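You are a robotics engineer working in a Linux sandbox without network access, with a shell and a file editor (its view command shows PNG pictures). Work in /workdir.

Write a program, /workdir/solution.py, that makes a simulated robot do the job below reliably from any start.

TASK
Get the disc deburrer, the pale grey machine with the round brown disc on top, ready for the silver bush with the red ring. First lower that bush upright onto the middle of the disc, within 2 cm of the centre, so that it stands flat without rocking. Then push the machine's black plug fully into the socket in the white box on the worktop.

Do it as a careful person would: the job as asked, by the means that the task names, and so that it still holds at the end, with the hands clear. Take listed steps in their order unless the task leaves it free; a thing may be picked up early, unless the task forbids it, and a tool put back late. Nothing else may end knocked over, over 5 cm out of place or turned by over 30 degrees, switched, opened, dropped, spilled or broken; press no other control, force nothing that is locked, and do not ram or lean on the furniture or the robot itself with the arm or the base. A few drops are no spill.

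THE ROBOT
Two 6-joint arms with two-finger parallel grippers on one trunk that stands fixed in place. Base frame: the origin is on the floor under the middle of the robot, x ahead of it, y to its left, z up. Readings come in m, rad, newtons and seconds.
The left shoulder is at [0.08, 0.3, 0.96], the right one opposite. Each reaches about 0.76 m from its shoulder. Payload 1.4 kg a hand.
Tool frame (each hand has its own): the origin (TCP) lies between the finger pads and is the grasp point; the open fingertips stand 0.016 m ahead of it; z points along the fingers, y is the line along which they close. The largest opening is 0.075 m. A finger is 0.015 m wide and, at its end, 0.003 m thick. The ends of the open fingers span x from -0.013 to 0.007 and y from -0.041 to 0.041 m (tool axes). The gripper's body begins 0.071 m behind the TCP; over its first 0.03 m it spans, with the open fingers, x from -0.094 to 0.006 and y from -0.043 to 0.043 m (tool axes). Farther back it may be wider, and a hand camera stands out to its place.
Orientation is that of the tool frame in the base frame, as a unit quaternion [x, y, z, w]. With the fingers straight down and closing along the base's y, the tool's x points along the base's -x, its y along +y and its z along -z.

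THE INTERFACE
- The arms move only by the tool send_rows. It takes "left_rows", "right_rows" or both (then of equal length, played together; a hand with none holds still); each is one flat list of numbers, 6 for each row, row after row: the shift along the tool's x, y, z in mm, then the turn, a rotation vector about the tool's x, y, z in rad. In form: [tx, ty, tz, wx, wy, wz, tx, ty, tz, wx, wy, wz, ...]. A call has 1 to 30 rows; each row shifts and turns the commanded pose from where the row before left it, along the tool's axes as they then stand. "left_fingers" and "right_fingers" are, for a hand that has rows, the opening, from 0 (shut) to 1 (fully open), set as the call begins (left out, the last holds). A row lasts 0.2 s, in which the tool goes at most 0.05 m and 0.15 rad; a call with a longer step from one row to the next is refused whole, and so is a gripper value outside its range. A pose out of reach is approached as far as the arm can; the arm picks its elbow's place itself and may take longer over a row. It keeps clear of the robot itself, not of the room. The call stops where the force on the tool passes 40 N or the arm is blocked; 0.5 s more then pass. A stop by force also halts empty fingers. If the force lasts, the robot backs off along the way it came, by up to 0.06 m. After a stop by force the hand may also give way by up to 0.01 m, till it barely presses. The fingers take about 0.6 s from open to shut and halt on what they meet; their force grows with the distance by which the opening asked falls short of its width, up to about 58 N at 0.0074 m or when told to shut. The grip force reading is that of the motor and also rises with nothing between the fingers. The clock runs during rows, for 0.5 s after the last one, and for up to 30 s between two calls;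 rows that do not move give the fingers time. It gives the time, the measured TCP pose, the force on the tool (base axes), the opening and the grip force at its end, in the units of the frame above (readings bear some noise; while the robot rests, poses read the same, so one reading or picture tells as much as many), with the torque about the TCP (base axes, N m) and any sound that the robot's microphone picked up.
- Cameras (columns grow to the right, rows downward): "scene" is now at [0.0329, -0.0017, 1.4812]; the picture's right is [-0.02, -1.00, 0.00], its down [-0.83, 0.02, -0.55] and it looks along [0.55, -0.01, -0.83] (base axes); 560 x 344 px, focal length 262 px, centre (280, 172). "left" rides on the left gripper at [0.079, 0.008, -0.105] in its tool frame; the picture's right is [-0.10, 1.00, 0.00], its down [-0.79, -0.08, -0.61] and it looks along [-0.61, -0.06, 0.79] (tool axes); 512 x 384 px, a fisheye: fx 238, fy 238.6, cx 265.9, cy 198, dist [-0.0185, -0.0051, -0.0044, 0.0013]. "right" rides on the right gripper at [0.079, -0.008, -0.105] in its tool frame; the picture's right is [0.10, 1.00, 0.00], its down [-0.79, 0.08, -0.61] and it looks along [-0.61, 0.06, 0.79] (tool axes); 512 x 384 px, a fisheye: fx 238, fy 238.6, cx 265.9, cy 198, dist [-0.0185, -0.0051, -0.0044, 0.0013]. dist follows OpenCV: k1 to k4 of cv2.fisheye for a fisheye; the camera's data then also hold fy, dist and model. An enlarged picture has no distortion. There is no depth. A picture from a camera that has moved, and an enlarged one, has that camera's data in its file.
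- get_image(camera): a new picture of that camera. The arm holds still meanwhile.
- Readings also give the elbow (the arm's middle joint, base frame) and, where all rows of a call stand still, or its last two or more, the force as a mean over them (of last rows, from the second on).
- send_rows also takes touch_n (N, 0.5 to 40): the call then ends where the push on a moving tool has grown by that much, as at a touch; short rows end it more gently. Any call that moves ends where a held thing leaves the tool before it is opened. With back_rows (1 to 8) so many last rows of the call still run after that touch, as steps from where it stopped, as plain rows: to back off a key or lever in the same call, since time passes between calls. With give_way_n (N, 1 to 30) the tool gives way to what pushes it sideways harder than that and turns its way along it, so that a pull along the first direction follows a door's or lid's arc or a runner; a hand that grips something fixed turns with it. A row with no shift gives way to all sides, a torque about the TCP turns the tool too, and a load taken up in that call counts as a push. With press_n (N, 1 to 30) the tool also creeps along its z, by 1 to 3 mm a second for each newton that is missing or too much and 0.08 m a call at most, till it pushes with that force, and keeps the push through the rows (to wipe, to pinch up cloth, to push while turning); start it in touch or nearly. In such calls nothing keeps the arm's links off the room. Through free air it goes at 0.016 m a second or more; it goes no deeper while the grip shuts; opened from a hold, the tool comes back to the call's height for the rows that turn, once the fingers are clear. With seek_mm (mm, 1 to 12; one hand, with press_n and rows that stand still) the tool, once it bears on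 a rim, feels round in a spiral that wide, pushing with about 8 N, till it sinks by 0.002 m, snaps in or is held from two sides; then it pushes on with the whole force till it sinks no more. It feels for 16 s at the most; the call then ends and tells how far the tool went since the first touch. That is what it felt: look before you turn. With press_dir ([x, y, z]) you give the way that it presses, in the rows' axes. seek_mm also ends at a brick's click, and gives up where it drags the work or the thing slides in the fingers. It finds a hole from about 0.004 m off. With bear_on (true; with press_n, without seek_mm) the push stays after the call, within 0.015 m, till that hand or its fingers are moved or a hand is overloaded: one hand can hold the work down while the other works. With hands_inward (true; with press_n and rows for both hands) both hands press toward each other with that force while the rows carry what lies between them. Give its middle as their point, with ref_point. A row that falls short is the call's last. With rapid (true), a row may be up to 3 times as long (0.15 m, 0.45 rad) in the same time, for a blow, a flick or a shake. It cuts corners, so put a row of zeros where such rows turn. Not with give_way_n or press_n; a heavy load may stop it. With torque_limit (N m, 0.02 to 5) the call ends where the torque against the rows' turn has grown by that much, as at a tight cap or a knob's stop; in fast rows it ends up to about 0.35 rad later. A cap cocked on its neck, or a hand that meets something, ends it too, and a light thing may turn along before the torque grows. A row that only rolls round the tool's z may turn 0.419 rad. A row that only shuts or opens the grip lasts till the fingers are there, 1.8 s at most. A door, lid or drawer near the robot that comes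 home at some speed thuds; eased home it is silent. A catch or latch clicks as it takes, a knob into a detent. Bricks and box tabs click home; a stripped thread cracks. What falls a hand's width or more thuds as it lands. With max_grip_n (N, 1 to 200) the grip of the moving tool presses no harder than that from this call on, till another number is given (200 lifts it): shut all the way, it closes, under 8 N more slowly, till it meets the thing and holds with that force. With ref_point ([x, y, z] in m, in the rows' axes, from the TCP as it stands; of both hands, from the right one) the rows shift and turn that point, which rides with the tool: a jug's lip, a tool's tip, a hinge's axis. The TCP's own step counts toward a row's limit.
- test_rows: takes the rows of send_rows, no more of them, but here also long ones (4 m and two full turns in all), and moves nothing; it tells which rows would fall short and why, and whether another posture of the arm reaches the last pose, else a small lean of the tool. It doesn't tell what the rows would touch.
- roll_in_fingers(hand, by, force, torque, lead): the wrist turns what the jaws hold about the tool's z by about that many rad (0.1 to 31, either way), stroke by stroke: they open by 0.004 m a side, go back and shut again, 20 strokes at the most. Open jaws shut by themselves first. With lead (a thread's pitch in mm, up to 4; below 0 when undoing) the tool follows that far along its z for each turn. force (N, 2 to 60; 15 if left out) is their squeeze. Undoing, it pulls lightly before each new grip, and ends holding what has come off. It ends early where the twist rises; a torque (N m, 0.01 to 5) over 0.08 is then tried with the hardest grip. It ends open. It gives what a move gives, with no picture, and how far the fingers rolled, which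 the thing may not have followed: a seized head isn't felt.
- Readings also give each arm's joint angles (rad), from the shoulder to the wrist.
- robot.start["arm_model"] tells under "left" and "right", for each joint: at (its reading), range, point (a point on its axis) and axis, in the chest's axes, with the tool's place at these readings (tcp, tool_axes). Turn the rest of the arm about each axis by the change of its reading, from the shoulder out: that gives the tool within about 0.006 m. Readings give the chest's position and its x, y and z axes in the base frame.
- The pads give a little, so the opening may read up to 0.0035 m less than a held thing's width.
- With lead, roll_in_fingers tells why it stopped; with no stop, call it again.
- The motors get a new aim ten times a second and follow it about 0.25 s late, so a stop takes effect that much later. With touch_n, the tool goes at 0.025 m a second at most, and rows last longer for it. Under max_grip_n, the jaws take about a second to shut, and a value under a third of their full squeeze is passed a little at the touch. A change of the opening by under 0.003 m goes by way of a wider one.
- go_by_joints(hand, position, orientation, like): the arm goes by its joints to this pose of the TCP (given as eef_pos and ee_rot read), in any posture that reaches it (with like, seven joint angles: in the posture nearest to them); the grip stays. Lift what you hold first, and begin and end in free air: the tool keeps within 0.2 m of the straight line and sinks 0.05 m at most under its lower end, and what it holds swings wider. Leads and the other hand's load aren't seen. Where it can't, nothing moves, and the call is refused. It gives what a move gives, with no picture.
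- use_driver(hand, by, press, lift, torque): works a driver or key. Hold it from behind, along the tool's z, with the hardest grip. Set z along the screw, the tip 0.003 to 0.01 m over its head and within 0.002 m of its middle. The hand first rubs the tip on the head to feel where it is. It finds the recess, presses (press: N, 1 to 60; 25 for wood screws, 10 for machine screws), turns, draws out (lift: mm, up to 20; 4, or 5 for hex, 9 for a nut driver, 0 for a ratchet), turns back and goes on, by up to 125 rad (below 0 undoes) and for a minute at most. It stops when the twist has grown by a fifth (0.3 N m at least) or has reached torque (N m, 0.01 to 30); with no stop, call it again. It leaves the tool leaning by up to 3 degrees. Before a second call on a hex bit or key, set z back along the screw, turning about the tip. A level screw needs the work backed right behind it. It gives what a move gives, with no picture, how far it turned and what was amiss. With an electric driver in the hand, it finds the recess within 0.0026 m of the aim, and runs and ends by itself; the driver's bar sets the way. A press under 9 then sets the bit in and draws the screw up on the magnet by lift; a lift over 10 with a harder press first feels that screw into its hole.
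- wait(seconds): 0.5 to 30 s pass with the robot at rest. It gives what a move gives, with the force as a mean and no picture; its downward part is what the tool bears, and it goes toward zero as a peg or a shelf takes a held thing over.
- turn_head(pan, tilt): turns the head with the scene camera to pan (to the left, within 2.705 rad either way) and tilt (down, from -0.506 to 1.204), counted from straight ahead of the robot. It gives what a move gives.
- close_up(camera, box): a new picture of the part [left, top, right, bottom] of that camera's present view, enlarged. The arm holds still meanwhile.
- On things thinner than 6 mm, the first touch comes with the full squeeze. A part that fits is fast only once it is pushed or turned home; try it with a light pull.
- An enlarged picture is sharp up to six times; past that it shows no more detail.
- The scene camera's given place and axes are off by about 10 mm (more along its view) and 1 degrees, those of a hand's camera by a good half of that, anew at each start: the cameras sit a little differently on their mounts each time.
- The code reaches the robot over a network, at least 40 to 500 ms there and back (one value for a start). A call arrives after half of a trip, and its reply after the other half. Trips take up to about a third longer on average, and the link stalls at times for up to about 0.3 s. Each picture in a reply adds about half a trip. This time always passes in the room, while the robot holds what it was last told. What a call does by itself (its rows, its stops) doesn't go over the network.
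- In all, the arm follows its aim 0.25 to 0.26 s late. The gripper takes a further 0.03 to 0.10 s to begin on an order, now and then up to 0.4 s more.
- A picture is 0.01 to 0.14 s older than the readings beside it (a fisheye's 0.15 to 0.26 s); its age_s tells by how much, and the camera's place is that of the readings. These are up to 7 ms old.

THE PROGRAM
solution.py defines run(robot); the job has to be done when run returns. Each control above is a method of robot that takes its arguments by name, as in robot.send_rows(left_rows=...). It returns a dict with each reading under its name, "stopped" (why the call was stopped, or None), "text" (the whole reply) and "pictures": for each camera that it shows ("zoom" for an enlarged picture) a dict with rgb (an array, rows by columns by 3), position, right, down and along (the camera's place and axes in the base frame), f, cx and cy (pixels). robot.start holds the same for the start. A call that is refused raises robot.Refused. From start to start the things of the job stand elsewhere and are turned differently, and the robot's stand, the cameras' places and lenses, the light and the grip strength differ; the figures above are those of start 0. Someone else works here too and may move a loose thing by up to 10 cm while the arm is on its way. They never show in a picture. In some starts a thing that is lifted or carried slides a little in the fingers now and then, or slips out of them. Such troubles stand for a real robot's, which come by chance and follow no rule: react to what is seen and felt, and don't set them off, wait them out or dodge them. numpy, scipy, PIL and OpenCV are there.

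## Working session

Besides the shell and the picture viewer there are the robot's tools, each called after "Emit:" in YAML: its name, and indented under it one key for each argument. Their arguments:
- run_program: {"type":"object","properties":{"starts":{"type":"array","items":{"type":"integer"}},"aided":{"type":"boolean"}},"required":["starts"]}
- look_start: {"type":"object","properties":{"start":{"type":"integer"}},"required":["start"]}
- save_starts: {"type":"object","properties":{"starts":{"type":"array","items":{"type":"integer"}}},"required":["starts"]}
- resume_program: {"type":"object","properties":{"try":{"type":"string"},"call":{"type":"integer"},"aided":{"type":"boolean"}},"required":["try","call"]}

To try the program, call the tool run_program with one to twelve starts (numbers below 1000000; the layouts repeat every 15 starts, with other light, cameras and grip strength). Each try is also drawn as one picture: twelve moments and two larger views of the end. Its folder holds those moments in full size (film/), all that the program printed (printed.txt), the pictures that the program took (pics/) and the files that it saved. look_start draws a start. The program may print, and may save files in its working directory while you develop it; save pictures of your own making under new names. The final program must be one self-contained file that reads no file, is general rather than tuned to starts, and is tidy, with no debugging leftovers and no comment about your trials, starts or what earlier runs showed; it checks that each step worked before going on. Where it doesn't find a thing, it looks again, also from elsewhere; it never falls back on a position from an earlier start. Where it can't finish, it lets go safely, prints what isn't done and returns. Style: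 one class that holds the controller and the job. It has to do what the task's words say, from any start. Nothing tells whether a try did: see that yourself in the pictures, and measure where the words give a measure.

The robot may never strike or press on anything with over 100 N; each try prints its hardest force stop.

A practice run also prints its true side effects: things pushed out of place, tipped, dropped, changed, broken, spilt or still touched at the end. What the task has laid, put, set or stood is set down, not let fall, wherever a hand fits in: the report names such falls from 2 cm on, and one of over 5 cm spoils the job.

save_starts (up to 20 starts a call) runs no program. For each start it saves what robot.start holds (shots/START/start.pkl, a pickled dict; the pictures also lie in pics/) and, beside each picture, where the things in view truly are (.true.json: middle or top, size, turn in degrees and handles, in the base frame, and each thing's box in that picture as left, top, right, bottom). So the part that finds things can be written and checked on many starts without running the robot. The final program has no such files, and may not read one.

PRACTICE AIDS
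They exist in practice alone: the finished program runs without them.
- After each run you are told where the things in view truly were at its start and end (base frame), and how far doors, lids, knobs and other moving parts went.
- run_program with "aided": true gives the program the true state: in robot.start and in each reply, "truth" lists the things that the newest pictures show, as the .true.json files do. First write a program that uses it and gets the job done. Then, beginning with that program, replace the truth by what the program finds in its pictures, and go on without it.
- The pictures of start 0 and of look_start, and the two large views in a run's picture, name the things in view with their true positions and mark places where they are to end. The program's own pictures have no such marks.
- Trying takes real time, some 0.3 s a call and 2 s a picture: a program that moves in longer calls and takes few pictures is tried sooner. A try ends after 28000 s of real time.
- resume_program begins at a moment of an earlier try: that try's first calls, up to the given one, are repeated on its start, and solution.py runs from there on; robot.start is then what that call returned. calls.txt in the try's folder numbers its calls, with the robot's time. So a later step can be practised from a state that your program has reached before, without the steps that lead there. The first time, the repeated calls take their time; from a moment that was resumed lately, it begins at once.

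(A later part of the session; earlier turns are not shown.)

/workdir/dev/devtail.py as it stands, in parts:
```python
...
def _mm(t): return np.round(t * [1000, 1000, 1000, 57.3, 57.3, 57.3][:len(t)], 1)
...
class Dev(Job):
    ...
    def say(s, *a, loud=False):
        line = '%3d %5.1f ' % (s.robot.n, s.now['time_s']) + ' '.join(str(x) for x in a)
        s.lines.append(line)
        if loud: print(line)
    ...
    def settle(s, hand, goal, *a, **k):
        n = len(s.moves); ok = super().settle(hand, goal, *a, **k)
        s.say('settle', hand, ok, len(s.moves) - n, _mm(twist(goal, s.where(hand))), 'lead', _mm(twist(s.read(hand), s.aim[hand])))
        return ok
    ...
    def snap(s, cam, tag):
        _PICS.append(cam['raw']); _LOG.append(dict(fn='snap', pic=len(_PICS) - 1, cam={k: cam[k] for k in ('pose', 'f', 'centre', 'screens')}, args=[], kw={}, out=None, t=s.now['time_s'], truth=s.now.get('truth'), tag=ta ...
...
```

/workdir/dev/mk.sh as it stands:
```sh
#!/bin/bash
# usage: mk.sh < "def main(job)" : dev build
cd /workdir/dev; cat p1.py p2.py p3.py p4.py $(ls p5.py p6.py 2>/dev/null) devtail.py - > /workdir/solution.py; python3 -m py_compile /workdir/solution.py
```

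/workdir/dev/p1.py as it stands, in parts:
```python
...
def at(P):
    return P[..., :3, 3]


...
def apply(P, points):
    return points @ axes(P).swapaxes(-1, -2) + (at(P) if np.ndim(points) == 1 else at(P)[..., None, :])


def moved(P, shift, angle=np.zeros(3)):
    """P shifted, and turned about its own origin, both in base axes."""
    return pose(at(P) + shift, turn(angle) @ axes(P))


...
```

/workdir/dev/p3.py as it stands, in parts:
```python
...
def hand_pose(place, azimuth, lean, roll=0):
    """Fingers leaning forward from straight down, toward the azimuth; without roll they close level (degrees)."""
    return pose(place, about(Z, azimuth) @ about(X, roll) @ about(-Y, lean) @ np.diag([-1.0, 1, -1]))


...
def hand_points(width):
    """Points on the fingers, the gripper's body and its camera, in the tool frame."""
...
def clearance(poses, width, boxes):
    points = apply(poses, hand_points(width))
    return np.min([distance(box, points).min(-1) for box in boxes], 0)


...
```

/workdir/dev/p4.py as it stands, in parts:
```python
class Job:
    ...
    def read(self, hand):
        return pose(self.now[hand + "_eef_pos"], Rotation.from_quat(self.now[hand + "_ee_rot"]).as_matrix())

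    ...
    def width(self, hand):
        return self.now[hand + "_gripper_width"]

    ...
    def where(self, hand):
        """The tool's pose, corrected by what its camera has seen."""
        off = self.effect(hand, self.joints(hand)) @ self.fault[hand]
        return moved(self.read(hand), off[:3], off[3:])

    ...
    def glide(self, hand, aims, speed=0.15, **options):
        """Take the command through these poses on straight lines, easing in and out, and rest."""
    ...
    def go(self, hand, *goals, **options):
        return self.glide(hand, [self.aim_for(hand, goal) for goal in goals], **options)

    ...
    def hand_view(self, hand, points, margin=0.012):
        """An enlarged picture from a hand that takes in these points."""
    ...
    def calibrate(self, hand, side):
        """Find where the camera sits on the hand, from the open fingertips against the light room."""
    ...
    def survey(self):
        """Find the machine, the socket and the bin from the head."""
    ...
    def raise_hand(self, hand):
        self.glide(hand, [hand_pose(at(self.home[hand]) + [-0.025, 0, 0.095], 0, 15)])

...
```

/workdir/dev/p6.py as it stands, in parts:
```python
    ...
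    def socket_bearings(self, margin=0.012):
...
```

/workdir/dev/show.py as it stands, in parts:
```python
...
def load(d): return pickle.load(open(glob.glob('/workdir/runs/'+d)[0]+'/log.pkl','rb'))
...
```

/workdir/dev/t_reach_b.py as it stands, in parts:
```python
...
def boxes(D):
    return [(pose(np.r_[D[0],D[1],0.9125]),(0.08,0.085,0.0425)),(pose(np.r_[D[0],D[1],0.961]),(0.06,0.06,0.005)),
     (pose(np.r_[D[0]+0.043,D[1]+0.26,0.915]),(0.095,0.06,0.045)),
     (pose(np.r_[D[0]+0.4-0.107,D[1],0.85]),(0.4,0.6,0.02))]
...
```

Emit:
run_program:
  starts: [5,8]
  aided: true

```text
start 5: the program ran to its end; ended at 51 s after 28 calls; force stops 0; side effects: deburrer plug is still touched; picture: runs/032_start5/film.png
truly, at the start (base frame, m): red-ringed short bush middle [0.561, 0.119, 0.899], turned -80.0 degrees; abrasive disc middle [0.647, 0.0, 0.961], turned to 0.0 degrees (shut 0.0, open 360.0); disc deburrer plug middle [0.688, -0.166, 0.891], turned -129.0 degrees; socket middle [0.607, -0.147, 0.898], turned 90.0 degrees; reject bin middle [0.69, 0.26, 0.915], turned 90.0 degrees; disc deburrer cord middle [0.665, -0.113, 0.901]; suction head middle [0.645, -0.53, 0.89], turned 90.0 degrees; vent button middle [0.645, -0.53, 0.922], slid to -0.0 (shut 0.0, open 0.003)
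truly, at the end (base frame, m): red-ringed short bush middle [0.561, 0.119, 0.899], turned -80.0 degrees; abrasive disc middle [0.647, 0.0, 0.961], turned to 0.0 degrees (shut 0.0, open 360.0); disc deburrer plug middle [0.689, -0.168, 0.891], turned -130.0 degrees; socket middle [0.607, -0.147, 0.898], turned 90.0 degrees; disc deburrer cord middle [0.666, -0.115, 0.903]; machined bush middle [0.85, -0.142, 0.902], turned 90.0 degrees; finished part carrier middle [0.85, -0.11, 0.876], turned 90.0 degrees; machined bush middle [0.918, -0.142, 0.902], turned 90.0 degrees; machined bush middle [0.918, -0.077, 0.902], turned 90.0 degrees; square cover plate middle [0.926, -0.31, 0.871], turned 86.0 degrees; reject bin middle [0.69, 0.26, 0.915], turned 90.0 degrees; parts scale middle [0.92, 0.09, 0.879], turned 90.0 degrees; suction head middle [0.645, -0.53, 0.89], turned 90.0 degrees
truly, parts that move: abrasive disc turns from 0 (shut) to 360 (open) degrees: 0 at the start, 0 to 0 on the way, 0 at the end; vent button slides from 0 (shut) to 3 (open) mm: -0 at the start, -0 to -0 on the way, -0 at the end
 17  26.6 SEND right False None ['right hand out of reach, approached as far as the arm can: row 1 (row 1: the arm is stretc']
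 17  26.6 above tip [ 79.6 -21.7   7.5] w 0.026 [4.4, 0.2, 0.3] TRUE [ 82. -19. -18.] yaw -129.0 tilt 0
 19  31.5 pressed tip [ 78.9 -22.1   3.9] w 0.026 [3.6, 0.5, 8.1] TRUE [ 80. -19. -18.] yaw -129.0 tilt 1
 20  35.0 half tip [ 84.  -19.5   3.7] w 0.026 [5.4, 0.6, 8.2] TRUE [ 81. -19. -18.] yaw -129.0 tilt 0
 21  38.6 turned tip [ 81.2 -22.1   3.3] w 0.026 [-5.2, -2.3, 6.6] TRUE [ 81. -19. -18.] yaw -129.0 tilt 0
 23  40.9 shut tip [ 80.8 -22.    3.3] w 0.000 [-4.9, -1.9, 6.4] TRUE [ 80. -19. -18.] yaw -130.0 tilt 0
 24  44.4 half back tip [ 79.8 -15.8   3.1] w 0.000 [-4.8, -0.9, 6.3] TRUE [ 79. -19. -18.] yaw -130.0 tilt 3
 25  47.9 back tip [ 76.5 -17.    3.7] w 0.000 [-6.4, 0.6, 5.9] TRUE [ 79. -19. -18.] yaw -130.0 tilt 3
 27  50.2 spread tip [ 77.3 -19.2   3.2] w 0.026 [-5.4, 0.8, 4.5] TRUE [ 82. -21. -18.] yaw -130.0 tilt 6

start 8: the program ran to its end; ended at 49 s after 28 calls; force stops 0; side effects: deburrer plug is still touched; deburrer cord is still touched; picture: runs/032_start8/film.png
truly, at the start (base frame, m): red-ringed short bush middle [0.485, 0.13, 0.899], turned 33.0 degrees; abrasive disc middle [0.547, 0.0, 0.961], turned to 0.0 degrees (shut 0.0, open 360.0); disc deburrer plug middle [0.592, -0.152, 0.892], turned -133.0 degrees; socket middle [0.507, -0.147, 0.898], turned 90.0 degrees; disc deburrer cord middle [0.59, -0.129, 0.891]; suction head middle [0.545, -0.53, 0.89], turned 90.0 degrees; vent button middle [0.545, -0.53, 0.922], slid to -0.0 (shut 0.0, open 0.003); reject bin middle [0.59, 0.26, 0.915], turned 90.0 degrees; machined bush middle [0.75, -0.142, 0.902], turned 90.0 degrees; finished part carrier middle [0.75, -0.11, 0.876], turned 90.0 degrees; square cover plate middle [0.826, -0.31, 0.871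], turned 86.0 degrees; square cover plate middle [0.828, -0.415, 0.871], turned 91.0 degrees; machined bush middle [0.818, -0.142, 0.902], turned 90.0 degrees
truly, at the end (base frame, m): red-ringed short bush middle [0.485, 0.13, 0.899], turned 33.0 degrees; abrasive disc middle [0.547, 0.0, 0.961], turned to 0.0 degrees (shut 0.0, open 360.0); disc deburrer plug middle [0.625, -0.158, 0.89], turned -96.0 degrees; socket middle [0.507, -0.147, 0.898], turned 90.0 degrees; disc deburrer cord middle [0.612, -0.135, 0.889]; machined bush middle [0.75, -0.142, 0.902], turned 90.0 degrees; finished part carrier middle [0.75, -0.11, 0.876], turned 90.0 degrees; machined bush middle [0.818, -0.142, 0.902], turned 90.0 degrees; machined bush middle [0.818, -0.077, 0.902], turned 90.0 degrees; reject bin middle [0.59, 0.26, 0.915], turned 90.0 degrees; square cover plate middle [0.826, -0.31, 0.871], turned 86.0 degrees; parts scale middle [0.82, 0.09, 0.879], turned 90.0 degrees; square cover plate middle [0.828, -0.415, 0.871], turned 91.0 degrees
truly, parts that move: abrasive disc turns from 0 (shut) to 360 (open) degrees: 0 at the start, 0 to 0 on the way, 0 at the end; vent button slides from 0 (shut) to 3 (open) mm: -0 at the start, -0 to -0 on the way, -0 at the end; parts scale tare button slides from 0 (shut) to 2 (open) mm: -0 at the start, -0 to -0 on the way, -0 at the end
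 17  25.9 above tip [86.3 -6.9  9.9] w 0.026 [0.7, -1.0, 1.5] TRUE [ 85.  -5. -17.] yaw -133.0 tilt 5
 19  30.4 pressed tip [85.4 -7.8  2.2] w 0.026 [-4.2, -0.5, 7.4] TRUE [ 86.  -7. -18.] yaw -132.0 tilt 1
 20  33.9 half tip [89.4 -5.7  2.6] w 0.026 [-0.2, -0.9, 6.6] TRUE [ 90.  -8. -18.] yaw -131.0 tilt 1
 21  37.3 turned tip [ 67.4  -3.7 -21.1] w 0.026 [-3.3, 0.4, 5.0] TRUE [ 93.  -5. -17.] yaw -129.0 tilt 47
 23  39.5 shut tip [ 66.3  -8.3 -21.6] w 0.000 [-2.9, -1.0, 5.1] TRUE [100.  -7. -19.] yaw -121.0 tilt 40
 24  42.9 half back tip [ 72.6  -2.6 -24.9] w 0.000 [3.7, 3.0, 4.0] TRUE [102. -14. -21.] yaw -120.0 tilt 44
 25  46.4 back tip [ 67.3  -5.4 -25.5] w 0.000 [-4.4, 1.3, 3.0] TRUE [ 96. -14. -18.] yaw -124.0 tilt 38
 27  48.5 SEND right False None ["right hand out of reach, approached as far as the arm can: row 1 (row 1: the arm can't tak"]
 27  48.5 spread tip [ 74.5  -3.7 -19.7] w 0.026 [0.8, 0.7, -0.3] TRUE [118. -11. -19.] yaw -96.0 tilt 29
```

```bash
cd /workdir/dev
cat > exp10.py <<'EOF'
def main(job):
    job.survey(); job.raise_hand('right'); job.calibrate('right',-1)
    H='right'; job.go("right", hand_pose(at(job.socket) + [-0.08, -0.15, 0.12], 45, 45)); job.socket_bearings(0.05)
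    print('wall', _mm(apply(inv(job.socket)@job.machine,np.array([0,-0.085,-0.011]))))
    def P(y,z,lean): return job.socket@hand_pose([0.02,y,z],0,lean)
    job.go(H,P(0.01,0.07,35),opening=0.03); job.socket_bearings()
    for z,lean in ((0.046,35),(0.034,35),(0.02,35),(0.02,20)):
        job.go(H,P(0.01,z,lean)); job.settle(H,P(0.01,z,lean),0.002,3); job.socket_bearings()
        out=[]
        for k in range(4):
            job.glide(H,[moved(job.aim[H],(0.03 if k==0 else 0.01)*job.socket[:3,1])],0.04)
            out.append(_mm(apply(inv(job.socket),at(job.where(H))))[1:])
        job.socket_bearings(); W=inv(job.socket)@job.where(H)
        pts=hand_points(job.width(H))
        job.say(z,lean,*out,'final',_mm(at(W)),'y axis',_mm(W[:3,1]),'model gap',_mm(np.array([clearance(job.where(H),job.width(H),[job.boxes['case']])])),loud=True)
        job.snap(job.hand_view(H,at(job.where(H))+0.02*Y,0.06),'z%g'%z)
        job.go(H,P(0.01,z,lean))
EOF
bash mk.sh < exp10.py
```

```text
(no output)
```

Emit:
run_program:
  starts: [10]
  aided: true

```text
start 10: the program ran to its end; ended at 61 s after 51 calls; force stops 0; side effects: none; picture: runs/033_start10/film.png
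truly, at the start (base frame, m): red-ringed short bush middle [0.524, 0.077, 0.899], turned 143.0 degrees; abrasive disc middle [0.547, -0.05, 0.961], turned to 0.0 degrees (shut 0.0, open 360.0); disc deburrer plug middle [0.599, -0.232, 0.891], turned 114.0 degrees; socket middle [0.507, -0.197, 0.898], turned 90.0 degrees; disc deburrer cord middle [0.617, -0.189, 0.887]; reject bin middle [0.59, 0.21, 0.915], turned 90.0 degrees; suction head middle [0.545, -0.58, 0.89], turned 90.0 degrees; vent button middle [0.545, -0.58, 0.922], slid to -0.0 (shut 0.0, open 0.003); machined bush middle [0.75, -0.192, 0.902], turned 90.0 degrees; finished part carrier middle [0.75, -0.16, 0.876], turned 90.0 degrees; square cover plate middle [0.826, -0.36, 0.871], turned 86.0 degrees; machined bush middle [0.818, -0.192, 0.902], turned 90.0 degrees
truly, at the end (base frame, m): red-ringed short bush middle [0.524, 0.077, 0.899], turned 143.0 degrees; abrasive disc middle [0.547, -0.05, 0.961], turned to 0.0 degrees (shut 0.0, open 360.0); disc deburrer plug middle [0.599, -0.232, 0.891], turned 114.0 degrees; socket middle [0.507, -0.197, 0.898], turned 90.0 degrees; disc deburrer cord middle [0.617, -0.189, 0.887]; machined bush middle [0.75, -0.192, 0.902], turned 90.0 degrees; finished part carrier middle [0.75, -0.16, 0.876], turned 90.0 degrees; machined bush middle [0.818, -0.192, 0.902], turned 90.0 degrees; reject bin middle [0.59, 0.21, 0.915], turned 90.0 degrees; machined bush middle [0.818, -0.127, 0.902], turned 90.0 degrees; square cover plate middle [0.826, -0.36, 0.871], turned 86.0 degrees; parts scale middle [0.82, 0.04, 0.879], turned 90.0 degrees; suction head middle [0.545, -0.58, 0.89], turned 90.0 degrees; square cover plate middle [0.828, -0.465,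 0.871], turned 91.0 degrees
truly, parts that move: abrasive disc turns from 0 (shut) to 360 (open) degrees: 0 at the start, 0 to 0 on the way, 0 at the end; vent button slides from 0 (shut) to 3 (open) mm: -0 at the start, -0 to -0 on the way, -0 at the end
wall [38.4 63.7 48.1]
 20  25.0 0.046 35 [40.  41.9] [41.  42.5] [41.5 43. ] [41.8 43.6] final [18.9 36.7 43. ] y axis [ 35.5 996.3 -78.1] model gap [-0.8]
 30  36.5 0.034 35 [40.9 42. ] [41.5 42.2] [42.2 43. ] [42.5 43.7] final [17.9 37.4 43.7] y axis [ 39.6 996.6 -72.3] model gap [-0.2]
 39  46.5 0.02 35 [31.6 23.6] [31.5 24.5] [31.2 25.4] [30.9 26.7] final [14.9 26.  27.1] y axis [  53.8  992.1 -113.8] model gap [1.5]
 49  58.5 0.02 20 [33.3 20.3] [33.2 21.1] [33.1 22.3] [32.8 23.5] final [18.6 27.8 23. ] y axis [ 35.8 995.  -92.9] model gap [0.1]
```

```bash
cd /workdir/dev
grep -h settle ../runs/031_start5/lines.txt ../runs/031_start11/lines.txt ../runs/032_start5/lines.txt | cut -c1-140; python3 - <<'EOF'
import pickle
L=pickle.load(open('/workdir/runs/032_start8/log.pkl','rb'))
for k in L['state']['last']:
    if 'reach' in k: print(k,'::',L['state']['last'][k])
import numpy as np
np.set_printoptions(precision=1,suppress=True,linewidth=170)
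exec(open('/workdir/dev/p1.py').read())
L=pickle.load(open('/workdir/runs/031_start5/log.pkl','rb')); M=L['state']['moves']
for a,b in zip(M[3:20],M[4:21]):
    print('t%.0f cmd'%b[7],(at(b[1])-at(a[1]))*1000,'got',(at(b[2])-at(a[2]))*1000,'lead',(at(b[1])-at(b[2]))*1000)
EOF
```

```text
 14  23.2 settle right True 1 [ 0.3  0.2  1.6  0.  -0.1 -0.2] lead [ 1.3  3.4 -6.5  0.4  0.4  0.2]
 18  29.6 settle right True 2 [ 0.5  0.  -2.1  0.   0.2 -0.2] lead [-1.   2.1 -6.4  0.2  0.4  0.6]
 22  35.2 settle right False 4 [ 3.3  1.4  3.6  0.3 -1.2  0.2] lead [-13.1  -2.1 -23.3  -0.9   4.5  -0.5]
 28  50.7 settle right True 1 [-0.3 -0.7 -2.6 -0.3  0.5  0.1] lead [ 7.2 -0.6 15.5  0.4 -4.2 -2. ]
 32  55.9 settle right True 2 [ 0.  -0.2  0.  -0.1 -0.4 -0.3] lead [ 6.3 -1.4 12.1  0.8 -3.5 -1.9]
 14  24.9 settle right True 1 [-0.  -0.1 -1.1  0.2  0.5 -0.1] lead [-1.6  3.3 -4.5  0.1  0.3  0.9]
 19  33.0 settle right False 3 [ 1.7  0.6  5.7 -0.1 -0.7  0.1] lead [-0.5  1.1 -5.7 -0.1  0.5  0.1]
 23  39.1 settle right False 4 [-4.  -0.1  1.  -0.1  0.9  0.1] lead [-2.2  0.3 -2.4 -0.3  1.  -0.2]
 30  54.0 settle right True 2 [-1.5 -0.5 -2.5 -0.4  0.5 -0.3] lead [-3.2 14.2 15.6  2.1 -1.4  2.2]
 34  58.9 settle right False 3 [-0.5  0.3  3.5  0.3 -0.4  0.2] lead [-1.7 13.4  4.2  1.5  0.2  2.1]
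 17  26.6 settle right False 2 [-0.6 -0.4 -9.6  0.7 -0.  -0.2] lead [0. 0. 0. 0. 0. 0.]
 17  26.6 settle right True 0 [-0.6 -0.4 -0.6  0.7 -0.  -0.2] lead [0. 0. 0. 0. 0. 0.]
right hand out of reach, approached as far as the arm can :: row 1 (row 1: the arm can't take that pose from this posture; short by 0.0 m and 0.087 rad)
t23 cmd [ 1.4  3.4 -4.5] got [ 1.8  3.6 -3. ] lead [ 1.3  3.4 -6.5]
t28 cmd [ -1.5  -1.2 -24.5] got [  0.3   0.1 -22.4] lead [-0.5  2.1 -8.5]
t30 cmd [-1.8 -1.3 -2.1] got [-1.3 -1.3 -4.2] lead [-1.   2.1 -6.4]
t31 cmd [ -0.5  -0.  -22.9] got [  1.2   0.5 -17.6] lead [ -2.6   1.5 -11.7]
t33 cmd [-1.6 -0.5 -5.3] got [ 2.1  0.4 -1.1] lead [ -6.3   0.6 -15.9]
t34 cmd [-3.7 -0.9 -4.1] got [-0.2  0.5 -0.4] lead [ -9.8  -0.7 -19.7]
t35 cmd [-3.5 -1.4 -3.7] got [-0.2  0.  -0.1] lead [-13.1  -2.1 -23.3]
t38 cmd [0. 0. 0.] got [-1.3 -0.2 -2.1] lead [-11.8  -1.9 -21.2]
t40 cmd [ 9.9  0.8 49.3] got [-5.1 -3.6 13.8] lead [ 3.2  2.5 14.2]
t49 cmd [-72.6  24.4  35.1] got [-75.7  28.2  36.3] lead [ 6.3 -1.3 13. ]
t51 cmd [ 6.7 -1.2  7.1] got [ 5.8 -1.9  4.7] lead [ 7.2 -0.6 15.5]
t55 cmd [-0.6  2.  -6.7] got [ 0.2  3.  -3.3] lead [ 6.3 -1.5 12.1]
t56 cmd [-1.2 -0.9 -3.2] got [-1.1 -1.  -3.2] lead [ 6.3 -1.4 12.1]
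t58 cmd [ -3.5  -0.  -10.3] got [-1.3 -0.7 -3. ] lead [ 4.1 -0.7  4.8]
t59 cmd [0. 0. 0.] got [1.9 0.2 1.7] lead [ 2.2 -0.9  3.1]
t62 cmd [-2.4  0.6 46.8] got [ 0.2  0.5 40.8] lead [-0.3 -0.7  9. ]
t66 cmd [ -73.  -142.    24.3] got [ -74.4 -141.7   35.8] lead [ 1.  -1.  -2.5]
```

```bash
cd /workdir/dev; ls -la; cat mk.sh; wc -l p*.py devtail.py
```

```text
total 140436
drwxr-xr-x 2 agent agent      4096 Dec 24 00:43 .
drwxr-xr-x 8 agent agent      4096 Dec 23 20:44 ..
-rw-r--r-- 1 agent agent   4269236 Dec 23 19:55 all.png
-rw-r--r-- 1 agent agent      5376 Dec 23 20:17 base.py
-rw-r--r-- 1 agent agent       528 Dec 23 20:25 data.py
-rw-r--r-- 1 agent agent      4835 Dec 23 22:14 devtail.py
-rw-r--r-- 1 agent agent      1546 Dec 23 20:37 dv.py
-rw-r--r-- 1 agent agent      3311 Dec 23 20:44 exp1.py
-rw-r--r-- 1 agent agent      1156 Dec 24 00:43 exp10.py
-rw-r--r-- 1 agent agent        74 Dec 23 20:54 exp2.py
-rw-r--r-- 1 agent agent       897 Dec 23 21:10 exp3.py
-rw-r--r-- 1 agent agent       509 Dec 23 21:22 exp4.py
-rw-r--r-- 1 agent agent        81 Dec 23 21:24 exp5.py
-rw-r--r-- 1 agent agent       443 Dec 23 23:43 exp6.py
-rw-r--r-- 1 agent agent      1885 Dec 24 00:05 exp7.py
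-rw-r--r-- 1 agent agent      1972 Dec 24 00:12 exp8.py
-rw-r--r-- 1 agent agent      1394 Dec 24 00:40 exp9.py
-rw-r--r-- 1 agent agent       867 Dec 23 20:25 geo.py
-rw-r--r-- 1 agent agent      1021 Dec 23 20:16 ident.py
-rw-r--r-- 1 agent agent      1819 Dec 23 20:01 kin.py
-rwxr-xr-x 1 agent agent       212 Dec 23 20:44 mk.sh
-rw-r--r-- 1 agent agent       452 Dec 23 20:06 ov.py
-rw-r--r-- 1 agent agent     10539 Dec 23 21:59 p1.py
-rw-r--r-- 1 agent agent     13758 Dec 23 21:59 p2.py
-rw-r--r-- 1 agent agent      3650 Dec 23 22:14 p3.py
-rw-r--r-- 1 agent agent     13491 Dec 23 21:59 p4.py
-rw-r--r-- 1 agent agent      6475 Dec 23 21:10 p5.py
-rw-r--r-- 1 agent agent     15759 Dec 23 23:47 p6.py
-rw-r--r-- 1 agent agent 136341750 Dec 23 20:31 plugs.pkl
-rw-r--r-- 1 agent agent       681 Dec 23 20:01 reach.py
-rw-r--r-- 1 agent agent      1838 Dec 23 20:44 show.py
-rw-r--r-- 1 agent agent   1104968 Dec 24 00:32 t.png
-rw-r--r-- 1 agent agent   1137402 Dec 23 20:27 t2.png
-rw-r--r-- 1 agent agent      1046 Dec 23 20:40 t_all.py
-rw-r--r-- 1 agent agent      1372 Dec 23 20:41 t_bush.py
-rw-r--r-- 1 agent agent      1190 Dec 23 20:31 t_col.py
-rw-r--r-- 1 agent agent      1990 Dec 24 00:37 t_gen.py
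-rw-r--r-- 1 agent agent      1088 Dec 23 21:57 t_lay.py
-rw-r--r-- 1 agent agent      1733 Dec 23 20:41 t_mach.py
-rw-r--r-- 1 agent agent       864 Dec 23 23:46 t_plan.py
-rw-r--r-- 1 agent agent      1240 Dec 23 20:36 t_plug.py
-rw-r--r-- 1 agent agent       951 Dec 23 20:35 t_plug2.py
-rw-r--r-- 1 agent agent      2393 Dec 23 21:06 t_plug3.py
-rw-r--r-- 1 agent agent      1421 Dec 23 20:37 t_reach.py
-rw-r--r-- 1 agent agent      1242 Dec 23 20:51 t_reach_b.py
-rw-r--r-- 1 agent agent       916 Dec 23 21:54 t_seam.py
-rw-r--r-- 1 agent agent       775 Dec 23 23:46 t_site.py
-rw-r--r-- 1 agent agent       797 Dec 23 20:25 t_sock.py
-rw-r--r-- 1 agent agent       910 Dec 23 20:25 t_sock2.py
-rw-r--r-- 1 agent agent       473 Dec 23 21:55 t_sock3.py
-rw-r--r-- 1 agent agent       453 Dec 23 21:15 t_stick.py
-rw-r--r-- 1 agent agent      1828 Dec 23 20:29 t_tip.py
-rw-r--r-- 1 agent agent       583 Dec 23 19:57 tile.py
-rw-r--r-- 1 agent agent      8158 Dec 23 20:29 vis.py
-rw-r--r-- 1 agent agent    668199 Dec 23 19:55 z0.png
#!/bin/bash
# usage: mk.sh < "def main(job)" : dev build
cd /workdir/dev; cat p1.py p2.py p3.py p4.py $(ls p5.py p6.py 2>/dev/null) devtail.py - > /workdir/solution.py; python3 -m py_compile /workdir/solution.py
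  239 p1.py
  227 p2.py
   73 p3.py
  237 p4.py
  116 p5.py
  282 p6.py
   89 devtail.py
 1263 total
```

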